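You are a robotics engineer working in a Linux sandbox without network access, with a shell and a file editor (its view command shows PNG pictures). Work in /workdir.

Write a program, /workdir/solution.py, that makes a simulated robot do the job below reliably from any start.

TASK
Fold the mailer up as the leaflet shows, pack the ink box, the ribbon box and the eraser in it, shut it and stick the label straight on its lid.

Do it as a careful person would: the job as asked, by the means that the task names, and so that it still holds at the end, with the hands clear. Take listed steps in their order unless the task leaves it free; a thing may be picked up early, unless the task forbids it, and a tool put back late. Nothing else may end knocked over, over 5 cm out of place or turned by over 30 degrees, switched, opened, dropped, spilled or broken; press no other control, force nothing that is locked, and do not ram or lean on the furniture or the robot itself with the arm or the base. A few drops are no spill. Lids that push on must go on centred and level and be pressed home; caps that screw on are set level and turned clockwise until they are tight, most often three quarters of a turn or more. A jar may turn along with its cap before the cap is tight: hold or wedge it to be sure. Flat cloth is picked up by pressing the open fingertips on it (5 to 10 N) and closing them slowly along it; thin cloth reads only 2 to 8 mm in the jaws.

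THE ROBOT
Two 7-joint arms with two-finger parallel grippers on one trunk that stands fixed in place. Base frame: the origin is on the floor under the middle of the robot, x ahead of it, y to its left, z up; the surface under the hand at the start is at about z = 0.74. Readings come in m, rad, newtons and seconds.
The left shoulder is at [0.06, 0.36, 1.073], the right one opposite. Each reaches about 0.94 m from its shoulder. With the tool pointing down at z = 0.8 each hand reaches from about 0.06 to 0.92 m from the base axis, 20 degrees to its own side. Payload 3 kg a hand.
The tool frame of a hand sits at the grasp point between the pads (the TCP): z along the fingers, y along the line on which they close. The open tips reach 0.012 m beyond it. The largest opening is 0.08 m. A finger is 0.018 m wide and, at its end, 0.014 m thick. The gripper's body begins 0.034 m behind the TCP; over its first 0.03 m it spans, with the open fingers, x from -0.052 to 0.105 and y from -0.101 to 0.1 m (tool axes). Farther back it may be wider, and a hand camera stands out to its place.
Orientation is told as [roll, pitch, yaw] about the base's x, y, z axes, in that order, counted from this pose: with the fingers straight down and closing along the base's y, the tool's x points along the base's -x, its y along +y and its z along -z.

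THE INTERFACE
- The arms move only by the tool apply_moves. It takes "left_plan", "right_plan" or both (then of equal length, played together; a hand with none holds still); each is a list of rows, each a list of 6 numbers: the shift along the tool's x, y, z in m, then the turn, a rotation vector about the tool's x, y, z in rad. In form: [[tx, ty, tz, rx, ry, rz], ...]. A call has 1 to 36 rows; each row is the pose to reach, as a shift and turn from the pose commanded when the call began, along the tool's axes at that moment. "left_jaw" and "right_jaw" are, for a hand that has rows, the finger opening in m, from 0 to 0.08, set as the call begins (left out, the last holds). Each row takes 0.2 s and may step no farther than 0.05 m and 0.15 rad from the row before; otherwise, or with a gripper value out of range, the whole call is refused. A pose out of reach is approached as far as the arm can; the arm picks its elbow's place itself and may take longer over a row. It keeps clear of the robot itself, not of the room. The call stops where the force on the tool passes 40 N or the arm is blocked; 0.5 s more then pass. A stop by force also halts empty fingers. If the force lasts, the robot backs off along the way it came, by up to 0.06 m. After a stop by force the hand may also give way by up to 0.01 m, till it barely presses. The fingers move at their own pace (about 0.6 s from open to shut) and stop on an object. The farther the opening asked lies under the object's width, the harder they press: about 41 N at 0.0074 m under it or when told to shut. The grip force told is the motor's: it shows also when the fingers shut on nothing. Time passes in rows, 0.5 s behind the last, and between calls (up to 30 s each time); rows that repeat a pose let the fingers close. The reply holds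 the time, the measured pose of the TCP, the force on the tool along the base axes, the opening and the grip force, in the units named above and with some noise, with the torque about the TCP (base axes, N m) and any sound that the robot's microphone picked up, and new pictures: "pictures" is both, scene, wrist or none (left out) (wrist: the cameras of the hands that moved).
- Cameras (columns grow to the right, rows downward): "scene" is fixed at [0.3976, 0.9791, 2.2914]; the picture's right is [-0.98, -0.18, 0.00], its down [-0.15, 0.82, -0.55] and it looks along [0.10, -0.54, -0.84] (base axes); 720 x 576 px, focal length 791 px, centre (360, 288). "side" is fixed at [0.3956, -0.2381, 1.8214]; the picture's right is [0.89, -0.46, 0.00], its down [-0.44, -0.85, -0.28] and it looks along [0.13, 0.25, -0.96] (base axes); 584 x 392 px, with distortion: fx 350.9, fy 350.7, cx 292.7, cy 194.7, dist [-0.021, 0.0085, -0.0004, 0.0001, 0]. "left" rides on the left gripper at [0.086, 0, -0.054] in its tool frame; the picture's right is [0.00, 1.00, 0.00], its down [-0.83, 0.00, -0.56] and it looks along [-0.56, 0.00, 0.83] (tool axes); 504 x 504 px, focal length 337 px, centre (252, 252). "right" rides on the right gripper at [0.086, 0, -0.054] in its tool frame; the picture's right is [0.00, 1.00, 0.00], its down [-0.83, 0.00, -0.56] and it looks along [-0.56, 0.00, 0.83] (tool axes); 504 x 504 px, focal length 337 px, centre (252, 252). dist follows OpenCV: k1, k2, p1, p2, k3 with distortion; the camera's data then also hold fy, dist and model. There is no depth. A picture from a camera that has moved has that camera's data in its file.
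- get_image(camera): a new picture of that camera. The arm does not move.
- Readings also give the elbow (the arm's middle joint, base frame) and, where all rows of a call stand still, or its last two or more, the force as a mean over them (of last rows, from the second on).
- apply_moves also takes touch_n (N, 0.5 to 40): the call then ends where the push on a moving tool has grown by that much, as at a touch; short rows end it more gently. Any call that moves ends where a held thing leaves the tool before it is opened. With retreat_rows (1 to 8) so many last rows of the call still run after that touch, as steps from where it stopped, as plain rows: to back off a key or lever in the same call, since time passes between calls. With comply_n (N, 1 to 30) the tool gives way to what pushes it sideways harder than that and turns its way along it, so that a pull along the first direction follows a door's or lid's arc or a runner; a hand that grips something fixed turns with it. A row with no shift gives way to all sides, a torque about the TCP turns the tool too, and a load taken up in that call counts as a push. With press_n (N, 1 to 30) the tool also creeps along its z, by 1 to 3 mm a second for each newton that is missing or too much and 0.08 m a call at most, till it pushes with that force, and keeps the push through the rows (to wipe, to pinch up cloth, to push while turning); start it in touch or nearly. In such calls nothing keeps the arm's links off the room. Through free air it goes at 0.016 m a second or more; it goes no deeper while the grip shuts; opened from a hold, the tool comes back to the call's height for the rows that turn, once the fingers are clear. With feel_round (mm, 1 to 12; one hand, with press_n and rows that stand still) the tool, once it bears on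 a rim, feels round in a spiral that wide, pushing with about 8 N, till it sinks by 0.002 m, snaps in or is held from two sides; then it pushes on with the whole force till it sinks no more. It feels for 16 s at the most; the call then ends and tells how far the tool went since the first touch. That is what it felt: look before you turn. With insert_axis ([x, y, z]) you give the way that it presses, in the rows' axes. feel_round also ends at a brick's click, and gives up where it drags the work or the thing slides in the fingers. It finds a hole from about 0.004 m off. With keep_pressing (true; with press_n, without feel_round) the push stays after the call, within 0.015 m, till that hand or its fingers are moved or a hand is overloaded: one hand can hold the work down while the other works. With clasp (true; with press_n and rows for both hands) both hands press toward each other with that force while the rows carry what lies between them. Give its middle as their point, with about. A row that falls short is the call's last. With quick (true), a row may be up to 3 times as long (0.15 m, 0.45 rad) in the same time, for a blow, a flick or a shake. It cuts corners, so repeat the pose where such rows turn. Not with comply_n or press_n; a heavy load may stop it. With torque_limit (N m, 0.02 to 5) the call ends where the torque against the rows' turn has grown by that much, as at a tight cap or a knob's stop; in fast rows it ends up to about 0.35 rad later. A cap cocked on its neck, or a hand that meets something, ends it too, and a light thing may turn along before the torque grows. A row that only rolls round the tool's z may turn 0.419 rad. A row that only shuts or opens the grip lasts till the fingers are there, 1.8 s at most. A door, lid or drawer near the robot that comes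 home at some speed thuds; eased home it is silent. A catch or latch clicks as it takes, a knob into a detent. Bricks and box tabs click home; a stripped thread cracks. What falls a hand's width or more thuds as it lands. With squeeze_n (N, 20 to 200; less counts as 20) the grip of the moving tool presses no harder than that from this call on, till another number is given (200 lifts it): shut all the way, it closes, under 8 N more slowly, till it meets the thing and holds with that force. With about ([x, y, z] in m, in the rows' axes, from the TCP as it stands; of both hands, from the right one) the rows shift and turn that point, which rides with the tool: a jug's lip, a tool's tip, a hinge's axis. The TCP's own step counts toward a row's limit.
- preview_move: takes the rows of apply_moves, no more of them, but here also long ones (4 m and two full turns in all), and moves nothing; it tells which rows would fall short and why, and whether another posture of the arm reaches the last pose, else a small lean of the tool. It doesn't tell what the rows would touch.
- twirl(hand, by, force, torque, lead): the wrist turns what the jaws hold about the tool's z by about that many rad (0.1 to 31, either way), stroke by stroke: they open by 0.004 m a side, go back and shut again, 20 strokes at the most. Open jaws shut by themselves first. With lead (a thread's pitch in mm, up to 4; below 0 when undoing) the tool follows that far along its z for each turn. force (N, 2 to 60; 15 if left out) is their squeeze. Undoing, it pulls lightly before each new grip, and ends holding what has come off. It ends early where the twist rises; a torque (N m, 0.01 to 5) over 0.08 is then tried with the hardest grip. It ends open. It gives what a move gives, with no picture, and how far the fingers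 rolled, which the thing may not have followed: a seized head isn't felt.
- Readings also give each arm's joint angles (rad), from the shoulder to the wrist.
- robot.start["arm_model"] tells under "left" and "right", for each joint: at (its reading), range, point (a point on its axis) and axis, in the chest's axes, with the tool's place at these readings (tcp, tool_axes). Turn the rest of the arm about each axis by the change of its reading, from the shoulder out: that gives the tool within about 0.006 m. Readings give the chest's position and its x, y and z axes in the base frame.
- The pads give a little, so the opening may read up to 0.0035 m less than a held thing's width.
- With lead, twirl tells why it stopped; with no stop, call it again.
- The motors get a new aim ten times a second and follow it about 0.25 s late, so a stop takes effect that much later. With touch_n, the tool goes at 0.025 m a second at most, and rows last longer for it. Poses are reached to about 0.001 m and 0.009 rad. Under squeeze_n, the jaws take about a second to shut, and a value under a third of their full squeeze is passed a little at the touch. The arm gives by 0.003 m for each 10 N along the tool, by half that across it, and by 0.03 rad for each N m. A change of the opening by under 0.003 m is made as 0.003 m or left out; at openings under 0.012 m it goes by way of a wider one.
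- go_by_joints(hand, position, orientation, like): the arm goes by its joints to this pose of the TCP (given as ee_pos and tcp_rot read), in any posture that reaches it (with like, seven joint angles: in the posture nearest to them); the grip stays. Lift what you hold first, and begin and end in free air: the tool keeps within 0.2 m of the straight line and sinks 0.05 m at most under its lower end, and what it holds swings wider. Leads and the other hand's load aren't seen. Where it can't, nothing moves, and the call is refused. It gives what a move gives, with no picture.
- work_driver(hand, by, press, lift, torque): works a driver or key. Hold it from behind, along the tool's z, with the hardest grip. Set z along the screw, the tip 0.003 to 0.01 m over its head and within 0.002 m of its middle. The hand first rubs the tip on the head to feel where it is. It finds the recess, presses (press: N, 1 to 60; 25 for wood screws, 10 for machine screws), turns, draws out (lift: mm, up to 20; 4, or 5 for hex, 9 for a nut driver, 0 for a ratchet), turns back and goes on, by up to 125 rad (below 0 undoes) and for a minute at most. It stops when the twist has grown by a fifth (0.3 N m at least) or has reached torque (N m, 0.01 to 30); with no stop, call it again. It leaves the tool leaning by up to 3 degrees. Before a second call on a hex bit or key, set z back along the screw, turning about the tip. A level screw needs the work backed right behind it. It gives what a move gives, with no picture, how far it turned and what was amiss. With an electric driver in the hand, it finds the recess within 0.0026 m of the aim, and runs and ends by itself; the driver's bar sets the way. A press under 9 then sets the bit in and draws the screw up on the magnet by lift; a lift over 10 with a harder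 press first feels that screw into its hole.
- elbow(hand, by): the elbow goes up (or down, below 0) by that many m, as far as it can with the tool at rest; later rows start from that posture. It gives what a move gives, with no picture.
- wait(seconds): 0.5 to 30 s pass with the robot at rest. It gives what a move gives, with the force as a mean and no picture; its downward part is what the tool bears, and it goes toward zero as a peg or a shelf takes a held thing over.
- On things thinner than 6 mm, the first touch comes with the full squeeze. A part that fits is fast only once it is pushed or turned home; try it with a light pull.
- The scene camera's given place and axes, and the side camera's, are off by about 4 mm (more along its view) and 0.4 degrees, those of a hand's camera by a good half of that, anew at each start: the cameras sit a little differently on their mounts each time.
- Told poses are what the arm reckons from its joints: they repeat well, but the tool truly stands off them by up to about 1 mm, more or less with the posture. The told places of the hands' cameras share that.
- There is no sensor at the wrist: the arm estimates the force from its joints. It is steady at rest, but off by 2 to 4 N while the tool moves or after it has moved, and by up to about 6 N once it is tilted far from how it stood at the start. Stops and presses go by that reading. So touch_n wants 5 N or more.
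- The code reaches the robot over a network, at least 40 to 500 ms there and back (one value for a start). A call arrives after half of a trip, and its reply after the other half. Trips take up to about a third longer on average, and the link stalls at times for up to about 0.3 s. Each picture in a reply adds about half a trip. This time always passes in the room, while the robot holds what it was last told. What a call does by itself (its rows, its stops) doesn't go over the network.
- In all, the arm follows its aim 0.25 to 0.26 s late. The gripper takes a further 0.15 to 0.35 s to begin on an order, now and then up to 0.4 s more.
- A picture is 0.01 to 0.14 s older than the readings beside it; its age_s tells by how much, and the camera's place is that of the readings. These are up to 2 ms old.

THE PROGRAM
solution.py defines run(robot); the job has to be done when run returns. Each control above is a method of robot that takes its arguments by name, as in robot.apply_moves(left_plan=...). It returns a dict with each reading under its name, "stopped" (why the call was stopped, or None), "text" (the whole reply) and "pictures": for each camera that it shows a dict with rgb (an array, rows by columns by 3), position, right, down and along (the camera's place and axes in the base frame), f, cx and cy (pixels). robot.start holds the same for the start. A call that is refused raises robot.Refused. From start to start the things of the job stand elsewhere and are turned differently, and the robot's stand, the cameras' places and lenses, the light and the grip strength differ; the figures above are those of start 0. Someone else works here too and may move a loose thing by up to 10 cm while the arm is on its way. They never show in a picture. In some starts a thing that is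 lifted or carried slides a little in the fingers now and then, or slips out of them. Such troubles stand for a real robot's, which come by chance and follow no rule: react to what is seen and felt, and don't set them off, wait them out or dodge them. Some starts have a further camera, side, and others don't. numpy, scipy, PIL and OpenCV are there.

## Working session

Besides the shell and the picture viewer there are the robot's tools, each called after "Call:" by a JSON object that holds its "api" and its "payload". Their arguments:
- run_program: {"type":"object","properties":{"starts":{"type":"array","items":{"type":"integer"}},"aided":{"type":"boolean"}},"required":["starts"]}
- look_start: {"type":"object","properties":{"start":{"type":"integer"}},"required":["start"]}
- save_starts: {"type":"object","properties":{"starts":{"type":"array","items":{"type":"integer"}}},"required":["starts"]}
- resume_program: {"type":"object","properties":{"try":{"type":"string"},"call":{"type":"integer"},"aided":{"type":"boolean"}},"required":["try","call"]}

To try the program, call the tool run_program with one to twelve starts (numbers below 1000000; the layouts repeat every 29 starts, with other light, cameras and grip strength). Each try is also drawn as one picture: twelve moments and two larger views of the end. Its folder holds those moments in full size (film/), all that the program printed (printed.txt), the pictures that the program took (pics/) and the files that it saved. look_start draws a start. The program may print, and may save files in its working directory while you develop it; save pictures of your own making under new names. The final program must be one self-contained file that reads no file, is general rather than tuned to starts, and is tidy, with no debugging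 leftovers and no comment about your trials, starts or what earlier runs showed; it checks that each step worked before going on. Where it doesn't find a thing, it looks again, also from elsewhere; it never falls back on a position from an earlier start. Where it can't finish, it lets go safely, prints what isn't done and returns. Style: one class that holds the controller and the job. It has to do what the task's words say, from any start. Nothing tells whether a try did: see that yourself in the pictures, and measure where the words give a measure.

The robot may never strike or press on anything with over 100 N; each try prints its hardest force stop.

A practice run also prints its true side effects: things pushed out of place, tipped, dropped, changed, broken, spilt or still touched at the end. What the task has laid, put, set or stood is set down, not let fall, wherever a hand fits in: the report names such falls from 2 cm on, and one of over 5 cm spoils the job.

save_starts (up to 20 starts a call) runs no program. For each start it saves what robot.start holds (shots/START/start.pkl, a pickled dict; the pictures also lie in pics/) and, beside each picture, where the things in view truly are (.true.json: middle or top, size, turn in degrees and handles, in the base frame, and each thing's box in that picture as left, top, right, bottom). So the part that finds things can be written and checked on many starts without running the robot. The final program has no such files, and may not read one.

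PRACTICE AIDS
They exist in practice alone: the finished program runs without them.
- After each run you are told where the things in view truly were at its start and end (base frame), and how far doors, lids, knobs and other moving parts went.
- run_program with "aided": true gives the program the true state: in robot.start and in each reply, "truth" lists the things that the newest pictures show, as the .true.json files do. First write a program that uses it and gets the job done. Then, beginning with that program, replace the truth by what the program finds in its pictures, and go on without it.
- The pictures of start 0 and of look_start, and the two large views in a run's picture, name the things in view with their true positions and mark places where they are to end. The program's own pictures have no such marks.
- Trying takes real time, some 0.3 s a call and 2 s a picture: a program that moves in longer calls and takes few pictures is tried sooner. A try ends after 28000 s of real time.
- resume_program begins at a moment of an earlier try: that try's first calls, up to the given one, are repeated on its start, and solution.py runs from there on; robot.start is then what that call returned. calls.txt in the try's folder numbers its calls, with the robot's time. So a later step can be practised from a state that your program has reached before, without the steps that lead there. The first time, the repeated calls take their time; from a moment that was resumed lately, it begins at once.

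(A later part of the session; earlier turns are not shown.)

```bash
cd /workdir && ls dev runs | head -100
```

```text
dev:
__pycache__
fk.py
last.sh
lib.py
model.py
mont.py
rect.py
steps.py

runs:
003_start0
004_start1
005_start1
006_start1
007_start1
008_start1
009_start1
010_start1
011_start1
012_start16
013_start16
014_start16
015_start16
016_start16
017_start16
018_start16
019_start16
020_start16
021_start16
022_start16
023_start16
024_start16
025_start16
026_start16
027_start16
028_start16
029_start16
030_start16
031_start16
032_start16
033_start16
034_start16
035_start16
036_start16
037_start16
038_start16
039_start16
040_start16
041_start16
042_start16
043_start16
044_start16
045_start16
046_start16
047_start16
048_start16
049_start16
050_start16
051_start16
052_start16
053_start16
054_start16
```

```bash
cd /workdir && cat dev/lib.py && cat dev/steps.py && cat solution.py
```

```text
import numpy as np, os, sys, time, json, re
from scipy.spatial.transform import Rotation as Rot
R0=np.diag([-1.,1,-1]); D=np.pi/180
def rpy(r,p,y): return Rot.from_euler('xyz',[r,p,y]).as_matrix()@R0
def Rx(a): return Rot.from_rotvec([a*D,0,0]).as_matrix()
def Ry(a): return Rot.from_rotvec([0,a*D,0]).as_matrix()
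def Rz(a): return Rot.from_rotvec([0,0,a*D]).as_matrix()
SH={'mailer front wall':'F','mailer back wall':'B','mailer lid':'lid','mailer tuck flap':'tuck'}
for s_,n_ in(('left','L'),('right','R')):
    for a_,b_ in(('front ear','fe'),('back ear','be'),('outer wall','o'),('wall top','t'),('inner wall','i'),('lid wing','w')):
        SH[f'mailer {s_} {a_}']=n_+b_
class C:
    def __init__(s,robot):
        s.r=robot; s.last=robot.start; s.cmd={}; s.T={}; s.n=0; s.jaw={}; s.held=set()
        for h in('left','right'): s.sync(h)
        s.upd(robot.start)
    def upd(s,r):
        s.now={t['name']:t for t in r.get('truth',[])}; s.T.update(s.now)
    def meas(s,h): return np.array(s.last[h+'_ee_pos']), rpy(*s.last[h+'_tcp_rot'])
    def sync(s,h): s.cmd[h]=s.meas(h)
    def frame(s):
        m=s.T['mailer']; a=m['yaw']; c=np.array(m['centre']); 
        s.Mo=np.array([c[0],c[1],0.74]); s.MR=Rz(a)
    def W(s,p,R):
        "mailer frame mm (tip point) -> world TCP"
        Rw=s.MR@R
        return s.Mo+s.MR@(np.array(p,float)/1000)-Rw@np.array([0,0,0.012]),Rw
    def tip(s,h):
        p,R=s.meas(h); return s.MR.T@(p+R@np.array([0,0,.012])-s.Mo)*1000
    def rep(s,tag='',hs=('left','right')):
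        o=f"[{s.n}] {tag} t={s.last.get('clock')} "
        for h in hs:
            o+=f"{h[0]}:{np.round(s.tip(h),1).tolist()} F{np.round(s.MR.T@np.array(s.last[h+'_wrist_force']),1).tolist()} o{s.last[h+'_opening']*1000:.1f} "
        if s.last.get('stopped'): o+=' STOP '+str(s.last['stopped'])[8:80]
        for l in s.last['text'].split('\n'):
            if any(w in l for w in('sound','click','heard','short','thud')): o+=' | '+l[:200]
        m=s.now.get('mailer')
        if m: o+=f" M{m['centre']} y{m['yaw']} t{m['tilt']} "
        o+=' '.join(f"{SH[n]}={t['now']:.0f}" for n,t in sorted(s.now.items(),key=lambda x:SH.get(x[0],'')) if n in SH and abs(t['now'])>0.5)
        print(o,flush=True)
    def call(s,**k):
        s.last=s.r.apply_moves(**k); s.n+=1; s.upd(s.last); s.log(k); return s.last
    def log(s,k):
        o=f"[{s.n}] "+' '.join(f"{a}={v if 'plan' not in a else len(v)}" for a,v in k.items())
        if hasattr(s,'MR'):
            for h in('left','right'): o+=f" {h[0]}:{np.round(s.tip(h),1).tolist()} F{np.round(s.MR.T@np.array(s.last[h+'_wrist_force']),1).tolist()} o{s.last[h+'_opening']*1000:.1f}"
        o+=' | '+' | '.join(l for l in s.last['text'].split('\n') if not re.match(r'(clock|left|right|chest)[_: ]',l) or 'hand' in l)
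        open('log.txt','a').write(o+'\n')
        open('q.txt','a').write(json.dumps([s.n,s.last['left_joint angles'],s.last['right_joint angles']],default=list)+'\n')
        for l in s.last['text'].split('\n'):
            if 'leant' in l: print(f'[{s.n}]',l)
    def pic(s,cam):
        r=s.r.get_image(camera=cam); s.n+=1; s.upd(r); return r
    def wait(s,t):
        s.last=s.r.wait(seconds=t); s.n+=1; s.upd(s.last)
    def move(s,left=None,right=None,step=.03,turn=.12,hold=1,tag=None,**k):
        "left/right: list of world poses (p,R), equal length"
        P={h:v for h,v in(('left',left),('right',right)) if v is not None}
        P={h:([v] if isinstance(v,tuple) else v) for h,v in P.items()}
        N=max(len(v) for v in P.values())
        P={h:[s.cmd[h]]+v+[v[-1]]*(N-len(v)) for h,v in P.items()}
        seq={h:[] for h in P}
        for i in range(N):
            n=1
            for h,v in P.items():
                n=max(n,np.ceil(np.linalg.norm(v[i+1][0]-v[i][0])/step-1e-6),np.ceil(Rot.from_matrix(v[i][1].T@v[i+1][1]).magnitude()/turn-1e-6))
            n=int(n)
            for h,v in P.items():
                rv=Rot.from_matrix(v[i][1].T@v[i+1][1]).as_rotvec()
                for j in range(1,n+1):
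                    seq[h].append((v[i][0]+(v[i+1][0]-v[i][0])*j/n, v[i][1]@Rot.from_rotvec(rv*j/n).as_matrix()))
        for h in seq: seq[h]+=[seq[h][-1]]*hold
        for h in('left','right'):
            if h+'_jaw' in k:
                if s.jaw.get(h)==k[h+'_jaw']: del k[h+'_jaw']
                else: s.jaw[h]=k[h+'_jaw']
        L=len(next(iter(seq.values()))); pics=k.pop('pictures',None); i=0
        while i<L:
            j=min(L,i+36)
            for h in seq:
                for q in range(i,j):
                    if Rot.from_matrix(s.cmd[h][1].T@seq[h][q][1]).magnitude()>2.8: j=q;break
            a={}
            for h in seq:
                p0,Ra=s.cmd[h]
                a[h+'_plan']=[[float(x) for x in(*(Ra.T@(p-p0)),*Rot.from_matrix(Ra.T@R).as_rotvec())] for p,R in seq[h][i:j]]
            if j==L and pics: a['pictures']=pics
            s.call(**a,**k); k.pop('left_jaw',0); k.pop('right_jaw',0)
            if s.last['stopped'] and 'left the tool' in s.last['stopped']:
                print('(left the tool)'); i+=int(re.search(r'row (\d+)',s.last['stopped']).group(1))-1
                for h in seq: s.sync(h)
                continue
            if s.last['stopped'] and 'as was asked' not in s.last['stopped']: ang(s,'!!',list(seq)[0]); s.stop()
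            if 'out of reach' in s.last['text']:
                print([l for l in s.last['text'].split('\n') if 'out of reach' in l][0][:300]); raise SystemExit
            if s.last['stopped'] or 'press_n' in k or 'comply_n' in k:
                for h in seq:
                    if h not in s.held or s.last['stopped'] and 'as was asked' not in s.last['stopped']: s.sync(h)
            else:
                for h in seq: s.cmd[h]=seq[h][j-1]
            if s.last['stopped']: break
            i=j
        if tag is not None: s.rep(tag,tuple(P))
        return s.last['stopped']
    def m(s,left=None,right=None,**k):
        f=lambda v: None if v is None else [s.W(*x) for x in([v] if isinstance(v,tuple) else v)]
        return s.move(f(left),f(right),**k)
F0=np.diag([1.,-1,-1])
def H(az,lean=0,roll=0):
    "camera side toward azimuth az; body leans toward the camera side by lean; roll: body leans toward az+90"
    return Rz(az)@Ry(lean)@Rx(-roll)@F0
def at(p,R,off):
    "tip pose such that tool-frame offset (mm from tip centre) lies at p"
    return (np.array(p,float)-R@np.array(off,float),R)
def _hold(s,h,n=12,depth=10,keep=True):
    p,R=s.cmd[h]
    s.move(**{h:(p-[0,0,depth/1000],R)},touch_n=5,step=.002,hold=0)
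    ax=[float(v) for v in s.cmd[h][1].T@np.array([0,0,-1.])]
    k={} if abs(ax[2])>.999 else {'insert_axis':ax}
    s.move(**{h:s.cmd[h]},press_n=n,hold=4,keep_pressing=keep,**k)
C.hold=_hold
def _brief(s,tag,h):
    m=s.now.get('mailer'); c=s.MR.T@(np.array(m['centre'])-s.Mo)*1000
    print(tag,np.round(s.tip(h),1),np.round(s.MR.T@np.array(s.last[h+'_wrist_force']),1),'M',np.round(c[:2]),m['yaw'],(s.last['stopped'] or '')[:60])
C.brief=_brief
def ang(c,tag,h='right'):
    m=c.now.get('mailer'); s=''
    if m:
        q=c.MR.T@(np.array(m['centre'])-c.Mo)*1000; s=f"M({q[0]:.0f},{q[1]:.0f},{q[2]:.0f} y{m['yaw']:.0f} t{m['tilt']})"
    snd=[l[:80] for l in c.last['text'].split('\n') if any(w in l for w in('sound','click','heard','short','thud'))]
    for n,t in c.now.items():
        if n=='mailer lid' and 'mailer back wall' not in c.now:
            q=c.MR.T@(np.array(t['pivot'])-np.array(m['centre'] if m else c.Mo))*1000; s+=f" B~{np.degrees(np.arctan2(q[2]+.5,q[1]-51.5)):.0f}"
    print(f'[{c.n}]',tag,np.round(c.tip(h)).astype(int),np.round(c.MR.T@np.array(c.last[h+'_wrist_force'])).astype(int),s,' '.join(f"{SH[n]}={t['now']:.0f}" for n,t in sorted(c.now.items(),key=lambda x:SH.get(x[0],'')) if n in SH and abs(t['now'])>0.7),short(c.last['stopped']),*snd,'q',*np.round(c.last[h+'_joint angles'][4:7],1),'ez',round(c.last[h+'_elbow'][2],2),flush=True)

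def short(t):
    if not t: return ''
    if 'as much as was asked' in t: return 'touch'
    return 'STOP '+t[8:100]


def _F(s,h): return s.MR.T@np.array(s.last.get(h+'_mean force',s.last[h+'_wrist_force']))
C.F=_F
def _feel(s,h,d,n,maxd=12,k=2.,first=0):
    "creep along d (mailer frame) till the force is n; returns the force"
    d=np.array(d,float); f0=s.F(h); gone=0; st=first or max(2,n/k*.6)
    for i in range(10):
        p,R=s.cmd[h]; s.move(**{h:(p+s.MR@d*st/1000,R)},step=.0015,hold=3); gone+=st
        f=-(s.F(h)-f0)@d
        if f>.8*n or gone>maxd: break
        st=(n-f)/k if f>2 else max(2,min(4,n/k))
    return f
C.feel=_feel
def _hold2(s,h,n=20):
    f0=s.F(h); s.feel(h,[0,0,-1],n,25,first=8)
    f=s.MR@(s.F(h)-f0); p,R=s.cmd[h]
    s.move(**{h:(p+np.array([f[0]/5000,f[1]/5000,(f[2]-n)/2000-np.hypot(f[0],f[1])/4000]),R)},step=.003,hold=2)
C.hold=_hold2

def _stop(s): raise SystemExit
C.stop=_stop
def _prev(s,left,right):
    a={}
    for h,v in(('left',left),('right',right)):
        p0,Ra=s.cmd[h]; a[h+'_plan']=[[float(x) for x in(*(Ra.T@(p-p0)),*Rot.from_matrix(Ra.T@R).as_rotvec())] for p,R in[s.W(*x) for x in v]]
    return s.r.preview_move(**a)['text']
C.prev=_prev

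def _elb(s,h,by):
    s.last=s.r.elbow(hand=h,by=by); s.n+=1; s.upd(s.last); s.sync(h); print('elbow',h,s.last[h+'_elbow'],s.last[h+'_joint angles'])
C.elb=_elb
from lib import *
import model
def cs(a): return np.cos(a*D),np.sin(a*D)
def see_all(c):
    c.m(left=([-110,70,300],H(-90,-30)),right=([150,70,300],H(-90,-30)),left_jaw=0,right_jaw=0,pictures='both')
    c.m(left=([-200,200,180],H(135)))
def press(c,h,p,R,n=20,via=[],jaw=.08):
    c.m(**{h:via+[([p[0],p[1],60],R),([p[0],p[1],p[2]+7],R)],h+'_jaw':jaw}); c.hold(h,n)
def up(c,h,dz=.06):
    p,R=c.cmd[h]; c.move(**{h:(p+[0,0,dz],R)},hold=2)
    if np.linalg.norm(c.meas(h)[0]-c.cmd[h][0])>.003: c.sync(h)
def cmdtip(c,h): return c.MR.T@(c.cmd[h][0]+c.cmd[h][1]@[0,0,.012]-c.Mo)*1000
def poser(hinge,az,R,off):
    o=np.array([*cs(az),0]); hp=np.array([*hinge,0.])
    return lambda u,z,R=R: at(hp+o*u+[0,0,z],R,off)
def bite(c,h,hinge,az,L,R,off,holder,n=8):
    "fingertip on the table against the edge; returns z and commanded radius"
    P=poser(hinge,az,R,off); o=np.array([*cs(az),0]); hp=np.array([*hinge,0.]); off=np.array(off)
    holder()
    c.m(**{h:[P(L+7,zz) for zz in(30,18,11,7,5,3.8,3,*np.arange(2.6,-1.7,-.3))]},hold=2); z=(c.tip(h)+R@off)[2]; ang(c,f'table z{z:.2f}',h)
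    c.m(**{h:P(L+3,z)},hold=3,step=.002)
    f=c.feel(h,-o,n,k=3,first=3); u=(c.tip(h)+R@off-hp)@o; r=(cmdtip(c,h)+R@off-hp)@o
    ang(c,f'bite z{z:.1f} u{u:.1f} r{r:.1f}',h)
    return P,z,u,r
def front(c):
    h='right'; RL=H(90,20); x=55
    c.m(right=([150,-140,90],H(0)),right_jaw=.004)
    c.m(left=[([-20,200,100],H(90,0)),([-20,100,100],H(90,15)),([-15,18,12],RL)],left_jaw=.08)
    P,z,u,r=bite(c,h,(x,-51.5),-90,56,H(0),[0,-16,0],lambda:c.hold('left',24))
    c.m(right=[P(r*cs(a)[0],z+r*cs(a)[1]) for a in range(4,37,4)],hold=0); ang(c,'36')
    c.m(right=[P(56,z+r*cs(36)[1]),P(70,z+r*cs(36)[1])],step=.004); ang(c,'off')
    P=poser((x,-51.5),-90,H(-90),[-9,0,0])
    c.m(right=[P(75,30),P(62,z+2)]); 
    c.m(right=[P(54*cs(a)[0],z+max(2,54*cs(a)[1]-9),H(-90,np.interp(a,[25,65],[0,15]))) for a in range(10,66,5)],step=.006); ang(c,'65')
    cor=lambda a,rho: P(rho*cs(a)[0]+1.5*cs(a)[1],1.5+rho*cs(a)[1]-1.5*cs(a)[0],H(-90,20))
    c.m(right=[cor(a,np.interp(a,[70,100,140],[46,38,28])) for a in range(72,140,6)],step=.01,hold=2); ang(c,'front')
    c.m(right=[cor(a,np.interp(a,[70,100,140],[46,38,28])) for a in range(130,60,-10)]+[P(60,90,H(-90,10))]); ang(c,'rel')
    up(c,'left',.1)
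def back(c):
    h='left'; x=-10; R=H(-90); off=[9,0,0]
    c.m(left=[([-60,150,130],H(135)),([-60,220,130],H(-135)),([x,275,60],R)],left_jaw=0)
    c.m(right=[([0,-15,90],H(-90)),([0,-15,14],H(-90))],right_jaw=.08)
    P,z,u,r=bite(c,h,(x,51.5),90,206.5,R,off,lambda:c.hold('right',20),6)
    r-=56.8; Q=lambda a,r: P(56.8+r*cs(a)[0],z+r*cs(a)[1])
    for A in((1,2,3,4,6,8,10,12,14,16,18,20,22,24,26,28),(30,32,34,36),):
        c.m(left=[Q(a,r-a/40) for a in A],hold=0); ang(c,A[-1],h)
    c.m(left=[Q(a,r+(36-a)/3) for a in range(34,5,-3)]+[P(215,12)],step=.02); ang(c,'off',h)
    Q=lambda a,d,r=204: P(r*cs(a)[0],max(3,r*cs(a)[1]-d))
    c.m(left=[P(213,6),P(211,3),P(206,3)],step=.003); ang(c,'seat',h)
    for A in((5,6,8,10,12),(14,16,18,21),(24,27,30,35),(40,45,50,55)):
        c.m(left=[Q(a,np.interp(a,[5,30],[17,18]),np.interp(a,[5,15,30,55],[205,205,206.5,208])) for a in A],hold=0); ang(c,A[-1],h)
    c.m(left=[Q(a,22,210) for a in range(55,24,-5)]+[P(215,60)]); ang(c,'off',h)
    up(c,'right',.09)
    press(c,'right',[178,0,3],H(0,12),24,via=[([178,-40,110],H(-45,10)),([178,0,100],H(0,12))],jaw=.07)
def back2(c):
    h='left'; P=poser((-40,51.5),90,H(-45),[9,14,0]); Q=lambda a,d,r=204: P(r*cs(a)[0],max(3,r*cs(a)[1]-d))
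    c.m(left=[P(222,50),P(215,30)])
    c.m(left=[Q(a,32,207) for a in range(18,81,5)]); ang(c,'80',h)
    cor=lambda a,rho=174: P(rho*cs(a)[0]+1.5*cs(a)[1],1.5+rho*cs(a)[1]-1.5*cs(a)[0])
    for A in((85,92,100,110),(120,130),(138,),(145,),(152,),(157,)):
        c.m(left=[cor(a) for a in A]); ang(c,A[-1],h)
    c.m(left=[cor(a) for a in range(140,59,-10)]+[P(120,230)]); ang(c,'rel',h)
def mir(s,pose):
    if s>0: return pose
    M=np.diag([-1.,1,1]); return (M@np.array(pose[0],float),M@pose[1]@np.diag([1.,-1,1]))
def back_ear_path(g=50):
    out=[]
    for e in(0,15,30,45,60,75,90,105,120,135,145):
        R=Rx(np.interp(e,[0,90],[0,5]))@Ry(np.interp(e,[0,15,60,90],[30,30,10,0]))@H(-min(e,90)); z=np.interp(e,[0,45,90,120],[28,30,25,21])
        y0=np.interp(e,[0,30,90,135],[78,62,60,61]); rho=np.interp(e,[0,90,145],[24,27,28])
        p=[90+rho*cs(e)[0]+1.5*cs(e)[1],y0-rho*cs(e)[1]+1.5*cs(e)[0],z]
        out.append((e,at(p,R,[-9,-g/2,0])))
    return out
def ears(c,s):
    h='right' if s>0 else 'left'; M=lambda L:[mir(s,p) for p in L]
    B=back_ear_path(); p0,R0_=B[0][1]
    c.m(**{h:M([([200,110,220],H(-45,10)),(p0+[70,0,60],R0_),(p0+[40,0,8],R0_),(p0+[15,0,2],R0_),(p0,R0_)]),h+'_jaw':.05})
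    for i in range(1,11,2): c.m(**{h:M([B[i][1],B[i+1][1]])},step=.008); ang(c,B[i+1][0],h)
    c.m(**{h:M([B[8][1],(B[7][1][0]+[10,-10,10],B[7][1][1]),([90,-5,90],H(-90,8))])},step=.015); ang(c,'rel',h)
    B=front_ear_path(); p0,R0_=B[0][1]
    c.m(**{h:M([(p0+[0,-5,70],R0_),(p0+[0,-5,15],R0_),(p0,R0_)]),h+'_jaw':.07})
    for i in range(1,11,2): c.m(**{h:M([B[i][1],B[i+1][1]])},step=.008); ang(c,B[i+1][0],h)
    c.m(**{h:M([B[8][1],(B[6][1][0]+[10,0,10],B[6][1][1]),(B[6][1][0]+[15,0,70],B[6][1][1])])},step=.015); ang(c,'rel',h)
def front_ear_path(g=70):
    out=[]
    for e in(0,15,30,45,60,75,90,105,120,135,145):
        az=np.interp(e,[30,90],[-135,-90]); R=H(az); z=20; rel=e-(az+180)
        y0=np.interp(e,[0,30,90,135],[82,62,60,61]); rho=np.interp(e,[0,90,145],[30,32,36]); d=1.5+9*abs(cs(rel)[1])
        p=[90+rho*cs(e)[0]+d*cs(e)[1],-y0+rho*cs(e)[1]-d*cs(e)[0],z]
        out.append((e,at(p,R,[0,-g/2,0])))
    return out
def pinch_front(c,s):
    "the hand of side s pinches the front wall"
    h='right' if s>0 else 'left'; M=lambda L:[mir(s,p) for p in L]; R=H(0,8)
    c.m(**{h:M([([66,-60,110],R),([66,-60,45],R),([66,-60,24],R)]),h+'_jaw':.07})
    c.m(**{h:M([([66,-51.5,24],R)]),h+'_jaw':0},step=.003,hold=5); ang(c,'pinched %.1f'%(c.last[h+'_opening']*1e3),h)
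def side_a(c,s):
    h='right' if s>0 else 'left'; o='left' if s>0 else 'right'; M=lambda L:[mir(s,p) for p in L]; R=H(-90); y=-18
    mv=lambda L,**k: c.m(**{h:M(L)},**k)
    P=lambda u,z,g=4,y=y: at([153.7+u,y,z],R,[0,g/2+14,0])
    mv([P(64,80),P(64,30)],**{h+'_jaw':.004})
    p,Rr=c.cmd[o]; c.move(**{o:(p-[0,0,.006],Rr)},step=.002,hold=2); ang(c,'holder',o)
    mv([P(63,zz) for zz in(18,11,7,5,3.8,3,*np.arange(2.6,-1.7,-.3))],hold=2); z=c.tip(h)[2]
    mv([P(59.3,z)],hold=3,step=.002); c.feel(h,[-s,0,0],8,k=3,first=3)
    u=s*c.tip(h)[0]-16-153.7; r=s*cmdtip(c,h)[0]-16-153.7; ang(c,f'bite z{z:.1f} u{u:.1f} r{r:.1f}',h)
    for A in(range(3,25,3),range(27,40,3),range(42,52,3)):
        mv([P(r*cs(a)[0],z+r*cs(a)[1]) for a in A],hold=0); ang(c,A[-1],h)
    mv([P((r+(51-a)/4)*cs(a)[0],z+(r+(51-a)/4)*cs(a)[1]) for a in range(48,11,-4)]+[P(66,10),P(62,3)]); ang(c,'off',h)
    for A in(range(10,41,5),range(45,71,5)):
        mv([P(54*cs(a)[0],max(3,z+54*cs(a)[1]-9)) for a in A],step=.006); ang(c,A[-1],h)
    cor=lambda a,rho=38: P(-1.5+rho*cs(a)[0]+3*cs(a)[1],5+rho*cs(a)[1]-3*cs(a)[0],y=np.interp(a,[80,130],[y,0]))
    for A in(range(76,101,6),range(106,140,6),range(142,173,6)):
        mv([cor(a,np.interp(a,[70,120],[42,48])) for a in A]); ang(c,A[-1],h)
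def side_b(c,s,y=-15,ln=-12):
    h='right' if s>0 else 'left'; M=lambda L:[mir(s,p) for p in L]
    mv=lambda L,**k: c.m(**{h:M(L)},**k)
    G=lambda r: Ry(r)@H(-90,ln)
    mv([([x,0,z],H(-90)) for x,z in((135,32),(158,52),(180,62),(182,80))]+[([160,y,80],G(0))])
    mv([([160,y,zz],G(0)) for zz in(79,78,60,35,25,22)],**{h+'_jaw':.04})
    mv([([157,y,22],G(0))],**{h+'_jaw':0},hold=4)
    def P(a):
        r=np.interp(a,[10,70],[0,14]); return ([93.3+63.8*cs(a)[0]-20.5*cs(r)[1],y,1.5+63.8*cs(a)[1]+20.5*cs(r)[0]],G(-r))
    mv([P(a) for a in range(4,77,4)]); ang(c,76,h)
    O=lambda x,z,r,g=80: at([x,y,z],G(r),[0,-g/2,0])
    mv([O(113,83,-14,20)],**{h+'_jaw':.02},hold=3)
    mv([O(140,84,0,50),O(160,70,20),O(160,40,35),O(150,23,35)],**{h+'_jaw':.08},step=.012); ang(c,'seat',h)
    Q=lambda a,g=80: O(93.3+49*cs(a)[0],1.5+49*cs(a)[1],35,g)
    mv([Q(a) for a in range(28,90,4)]); ang(c,88,h)
    mv([Q(88,g) for g in(68,56,50)],**{h+'_jaw':.05},hold=3)
    G=lambda r: Ry(r)@H(-90,-6)
    mv([O(95,44,30,46),O(95,30,26,46),O(94,21,24,46)],**{h+'_jaw':.046},step=.005,hold=3); ang(c,'seat',h)
def side_c(c,s,y=-15):
    h='right' if s>0 else 'left'; o='left' if s>0 else 'right'; M=lambda L:[mir(s,p) for p in L]
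    mv=lambda L,**k: c.m(**{h:M(L)},**k); mo=lambda L,**k: c.m(**{o:M(L)},**k)
    K=lambda x,z,r: at([x,y,z],Ry(r)@H(-90,-6),[0,0,-47])
    R=H(180,8); p=c.tip(o)*[s,1,1]
    mo([(p+[0,1.5,0],Rx(-3)@R)],hold=1)
    mv([K(92,66,24),K(91,62,23),K(88,61.5,22)],step=.0015,turn=.03,hold=2); ang(c,'drag',h)
    mo([(p+[0,1.5,0],Rx(-3)@R)],**{o+'_jaw':.02},hold=2); c.sync(o); ang(c,'open',h)
    mv([K(85,61.5,21)],step=.0015,turn=.03,hold=2); ang(c,'drag',h)
    mo([(p,R)],**{o+'_jaw':.045},hold=1); mo([([-66,-55,75],R),([-120,-55,90],R)]); ang(c,'free',h)
    R=H(90,35)
    mo([([-230,0,130],H(170,8)),([-230,140,130],H(120,15)),([-85,160,85],R),([-85,115,46],R)],**{o+'_jaw':.08},hold=0)
    mo([([-85,70,46],R)],step=.006,hold=2); ang(c,'B',o)
def side_d(c,s,y=-15):
    h='right' if s>0 else 'left'; M=lambda L:[mir(s,p) for p in L]
    mv=lambda L,**k: c.m(**{h:M(L)},**k)
    K=lambda x,z,r: at([x,y,z],Ry(r)@H(-90,-6),[0,0,-47])
    for x,z,r in((79,60.5,10),(70,59,0),(67,57.5,0),(65,56,0)):
        mv([K(x,z,r)],step=.0015,turn=.04,hold=2); ang(c,f'{z} {r}',h)
    for g in(30,18,9):
        mv([K(65,56,0)],**{h+'_jaw':g/1000},hold=3); ang(c,'%d %.1f'%(g,c.last[h+'_opening']*1e3),h)
    print([l for l in c.last['text'].split('\n') if not re.match(r'(clock|left|right|chest)[_: ]',l)])
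    mv([K(66,70,0)],**{h+'_jaw':0.03},hold=4); ang(c,'open',h)
import sys; sys.path.insert(0,'/workdir/dev')
from steps import *
def run(robot):
    c=C(robot); c.Mo=np.array([.4548,-.0145,.74]); c.MR=Rz(-84.4)
    side_c(c,1); side_d(c,1)
```

```bash
cd /workdir && cat dev/mont.py dev/last.sh dev/model.py dev/fk.py; ls runs/054_start16 runs/054_start16/film; cat runs/054_start16/printed.txt; ls shots/16 shots/16/pics
```

```text
import sys,glob,os
from PIL import Image,ImageDraw
# usage: mont.py pattern cols width [run]
runs=sorted(glob.glob('/workdir/runs/*'),key=lambda p:int(os.path.basename(p).split('_')[0]))
d=runs[-1] if len(sys.argv)<5 else [r for r in runs if int(os.path.basename(r).split('_')[0])==int(sys.argv[4])][0]
fs=[]
for p in sys.argv[1].split(','): fs+=sorted(glob.glob(d+'/'+p+'.png'))
fs=[f for f in fs if '/000_' not in f]
n=int(sys.argv[2]); w=int(sys.argv[3]); ims=[Image.open(f).convert('RGB') for f in fs]
h=max(int(w*i.height/i.width) for i in ims)
W=Image.new('RGB',(w*n,h*((len(ims)+n-1)//n)))
for k,(f,i) in enumerate(zip(fs,ims)):
    i=i.resize((w,int(w*i.height/i.width)),Image.LANCZOS); ImageDraw.Draw(i).text((3,3),os.path.basename(f),fill=(255,255,0)); W.paste(i,(w*(k%n),h*(k//n)))
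W.save('/workdir/tmp/a.png'); print(d,len(fs))
#!/bin/bash
d=$(ls -d /workdir/runs/* | tail -${1:-1} | head -1); echo $d; cat $d/printed.txt
import numpy as np, cv2
from scipy.spatial.transform import Rotation as Rot
D=np.pi/180
def mir(p): return p+[(-x,y) for x,y in p[::-1]]
P={'base':(None,None,None,mir([(93.3,-51.5),(93.3,51.5)])),
 'F':('base',(0,-51.5),(0,-1),mir([(90,-51.5),(90,-107.5),(11,-107.5),(7,-99),(0,-96.5)])),
 'B':('base',(0,51.5),(0,1),mir([(90,51.5),(90,108.3)])),
 'lid':('B',(0,108.3),(0,1),mir([(82,108.3),(82,208)])),
 'tuck':('lid',(0,208),(0,1),mir([(76.5,208),(76.5,236),(71,250),(56.5,256)]))}
for n,s in(('L',-1),('R',1)):
    ear=[(90,105),(113,103.5),(136,89),(136,58),(132.5,54),(90,54)]
    P[n+'fe']=('F',(s*90,0),(s,0),[(s*x,-y) for x,y in ear]); P[n+'be']=('B',(s*90,0),(s,0),[(s*x,y) for x,y in ear])
    P[n+'w']=('lid',(s*82,0),(s,0),[(s*x,y) for x,y in[(82,110.5),(100,117),(115,131),(128.5,153),(128.5,183),(82,199)]])
    q=lambda a,b,w0,w1:[(s*a,-w0),(s*b,-w1),(s*b,w1),(s*a,w0)]
    P[n+'o']=('base',(s*93.3,0),(s,0),q(93.3,150.4,52.5,52.5)); P[n+'t']=(n+'o',(s*150.4,0),(s,0),q(150.4,157.1,50,50)); P[n+'i']=(n+'t',(s*157.1,0),(s,0),q(157.1,210,48.5,45))
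def frames(A):
    T={}
    for n,(par,hp,out,poly) in P.items():
        if par is None: T[n]=np.eye(4); continue
        ax=np.cross([*out,0],[0,0,1]); R=Rot.from_rotvec(ax*A.get(n,0)*D).as_matrix(); p=np.array([*hp,1.5])
        M=np.eye(4); M[:3,:3]=R; M[:3,3]=p-R@p; T[n]=T[par]@M
    return T
def pt(A,n,x,y,z=1.5): return (frames(A)[n]@[x,y,z,1])[:3]
def polys(A):
    T=frames(A); return {n:np.array([(T[n]@[x,y,1.5,1])[:3] for x,y in P[n][3]]) for n in P}
def hand(tip,R,op):
    "boxes in tool frame relative to the tip (z negative = up)"
    o=op/2; B={'palm':(-25,25,-101,101,-113,-47),'hous':(-52,-25,-18,18,-99,-59),'cam':(72,105,-17,17,-88,-52),'l7':(-42,42,-42,42,-260,-113)}
    for s in(1,-1):
        B['tip%d'%s]=(-9,9,*sorted((s*o,s*(o+14))),-18,0); B['fin%d'%s]=(-10,10,*sorted((s*o,s*(o+22))),-47,-18)
    return {k:(np.array(tip,float),R,np.array(v,float).reshape(3,2)) for k,v in B.items()}
def corners(b):
    t,R,v=b; return np.array([t+R@[x,y,z] for x in v[0] for y in v[1] for z in v[2]])
def bdist(b,pts):
    t,R,v=b; q=(pts-t)@R; d=np.maximum(v[:,0]-q,q-v[:,1])
    return (np.linalg.norm(np.maximum(d,0),axis=1)+np.minimum(d.max(1),0)).min()
def samp(poly,n=9):
    c=poly.mean(0); E=np.concatenate([np.linspace(a,b,max(2,int(np.linalg.norm(a-b)/4))) for a,b in zip(poly,np.roll(poly,1,0))])
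    return np.concatenate([c+(E-c)*f for f in np.linspace(.1,1,n)])
def bsamp(b):
    t,R,v=b; g=np.stack(np.meshgrid(*[np.linspace(*w,max(2,int((w[1]-w[0])/8))) for w in v]),-1).reshape(-1,3); return t+g@R.T
def near(A,hands,lim=4):
    out=[]; S={n:samp(p) for n,p in polys(A).items()}
    for hn,Hh in hands.items():
        for k,b in Hh.items():
            z=corners(b)[:,2].min()
            if z<lim and k[:3]!='tip': out.append(f'{hn}.{k}-table{z:.0f}')
            for n,s in S.items():
                d=bdist(b,s)-1.5
                if d<lim: out.append(f'{hn}.{k}-{n}:{d:.0f}')
    if len(hands)==2:
        a,b=hands.values()
        d=min((bdist(x,bsamp(y)),k,l) for k,x in a.items() for l,y in b.items())
        if d[0]<12: out.append('HH %.0f %s %s'%d)
    return out
def draw(A,hands,views=((0,0),(-90,0),(-50,35)),S=1.0,W=400,Hh=300):
    ims=[]
    for az,el in views:
        v=np.array([np.cos(az*D)*np.cos(el*D),np.sin(az*D)*np.cos(el*D),np.sin(el*D)]); r=np.array([-np.sin(az*D),np.cos(az*D),0]); u=np.cross(v,r)
        im=np.full((Hh,W,3),255,np.uint8); c=np.array([0,40,90]); F=[]
        for n,p in polys(A).items(): F.append((p,(90,150,200)))
        for hn,h in hands.items():
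            for b in h.values():
                C=corners(b)
                for f in((0,1,3,2),(4,5,7,6),(0,1,5,4),(2,3,7,6),(0,2,6,4),(1,3,7,5)): F.append((C[list(f)],(230,200,200) if hn[0]=='l' else (200,230,200)))
        for p,col in sorted(F,key=lambda f:f[0].mean(0)@v):
            q=np.int32(np.c_[W/2+S*(p-c)@r,Hh/2-S*(p-c)@u]); cv2.fillPoly(im,[q],col); cv2.polylines(im,[q],True,(0,0,0))
        for n,p in polys(A).items(): cv2.polylines(im,[np.int32(np.c_[W/2+S*(p-c)@r,Hh/2-S*(p-c)@u])],True,(0,0,160))
        ims.append(im)
    return np.hstack(ims)
import pickle,numpy as np,json,sys
from scipy.spatial.transform import Rotation as Rot
def fk(m,q):
    R=np.eye(3); t=np.zeros(3); P=[]
    for p0,a0,at,a in zip(m['point'],m['axis'],m['at'],q):
        p=R@np.array(p0)+t; ax=R@np.array(a0); P.append((p,ax))
        Q=Rot.from_rotvec(ax*(a-at)).as_matrix(); R=Q@R; t=Q@(t-p)+p
    return P,R@np.array(m['tcp'])+t,R
if __name__=='__main__':
    s=pickle.load(open('/workdir/shots/16/start.pkl','rb')); n,ql,qr=json.loads(open(sys.argv[1]).readlines()[-1])
    for h,q in(('left',ql),('right',qr)):
        m=s['arm_model'][h]; P,t,R=fk(m,q); print(h,[np.round(p+s['chest position'],2).tolist() for p,a in P[2:]],np.round(t+s['chest position'],3))
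runs/054_start16:
calls.txt
film
film.png
log.txt
printed.txt
q.txt
solution.py

runs/054_start16/film:
00_271s.png
01_271s.png
02_285s.png
03_285s.png
04_285s.png
05_285s.png
06_301s.png
07_301s.png
08_301s.png
09_301s.png
10_308s.png
11_308s.png
[2] drag [ 73 -17  25] [ 9 -2 21] M(-1,3,1 y-84 t0) B=59 F=92 Lbe=74 Lfe=76 Lo=1 Rbe=90 Rfe=92 Ri=119 Ro=90 Rt=12  q 0.2 0.2 0.1 ez 1.31
[3] open [ 72 -18  25] [ 6 -2 21] M(-2,3,1 y-84 t0) B=59 F=92 Lbe=74 Lfe=76 Lo=1 Rbe=90 Rfe=93 Ri=119 Ro=90 Rt=12  q 0.2 0.2 0.1 ez 1.31
[4] drag [ 70 -18  25] [ 6 -1 20] M(-4,3,1 y-84 t0) B=59 F=91 Lbe=74 Lfe=76 Rbe=91 Rfe=98 Ri=120 Ro=91 Rt=11  q 0.2 0.2 0.1 ez 1.31
[6] free [ 70 -18  25] [ 5 -1 20] M(-4,3,1 y-84 t0) B=59 F=91 Lbe=74 Lfe=76 Rbe=91 Rfe=98 Ri=120 Ro=91 Rt=11  q 0.2 0.2 0.1 ez 1.31
[8] B [-84  70  40] [ 2  2 -3] M(-5,3,1 y-84 t0) B=80 F=90 Lbe=74 Rbe=92 Rfe=98 Ri=121 Ro=91 Rt=11 lid=18  q 0.6 1.3 -3.0 ez 1.25
[9] 60.5 10 [ 72 -17  22] [ 6  1 19] M(-9,2,1 y-83 t0) B=80 F=89 Lbe=74 Rbe=92 Rfe=99 Ri=126 Ro=91 Rt=16 lid=17  q 0.1 0.3 0.3 ez 1.32
[10] 59 0 [ 70 -17  19] [ 4  1 19] M(-13,2,1 y-83 t0) B=79 F=88 Lbe=74 Rbe=92 Rfe=97 Ri=95 Ro=91 Rt=56 lid=17  q -0.1 0.4 0.6 ez 1.32
[11] 57.5 0 [ 68 -17  18] [ 6  2 20] M(-14,2,1 y-83 t0) B=80 F=88 Lbe=74 Rbe=94 Rfe=98 Ri=83 Ro=91 Rt=67 lid=17  q -0.1 0.4 0.6 ez 1.32
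[12] 56 0 [ 65 -17  17] [ 7  2 22] M(-16,2,1 y-83 t0) B=80 F=87 Lbe=74 Rbe=95 Rfe=98 Ri=77 Ro=91 Rt=72 lid=17  q -0.1 0.4 0.6 ez 1.32
[13] 30 29.6 [ 65 -17  17] [ 6  2 20] M(-16,2,1 y-83 t0) B=80 F=87 Lbe=74 Rbe=95 Rfe=96 Ri=84 Ro=91 Rt=74 lid=17  q -0.1 0.4 0.6 ez 1.32
[14] 18 21.5 [ 66 -17  17] [ 8  0 23] M(-18,4,2 y-84 t0) B=81 F=81 Lbe=74 Rbe=89 Rfe=89 Ri=90 Ro=89 Rt=76 lid=17  q -0.1 0.4 0.6 ez 1.32
[15] 9 17.5 [ 66 -18  17] [ 7  0 22] M(-21,4,6 y-85 t3) B=81 F=81 Lbe=74 Rbe=89 Rfe=89 Ri=94 Ro=89 Rt=76 lid=17  q -0.1 0.4 0.6 ez 1.32
[]
[16] open [ 66 -20  23] [ 0  2 -1] M(-14,2,2 y-84 t0) B=79 F=79 Lbe=74 Rbe=89 Rfe=89 Ri=97 Ro=88 Rt=57 lid=17  q -0.1 0.4 0.6 ez 1.33
shots/16:
pics
start.pkl

shots/16/pics:
000_left.json
000_left.png
000_left.true.json
000_right.json
000_right.png
000_right.true.json
000_scene.json
000_scene.png
000_scene.true.json
000_side.json
000_side.png
000_side.true.json
```

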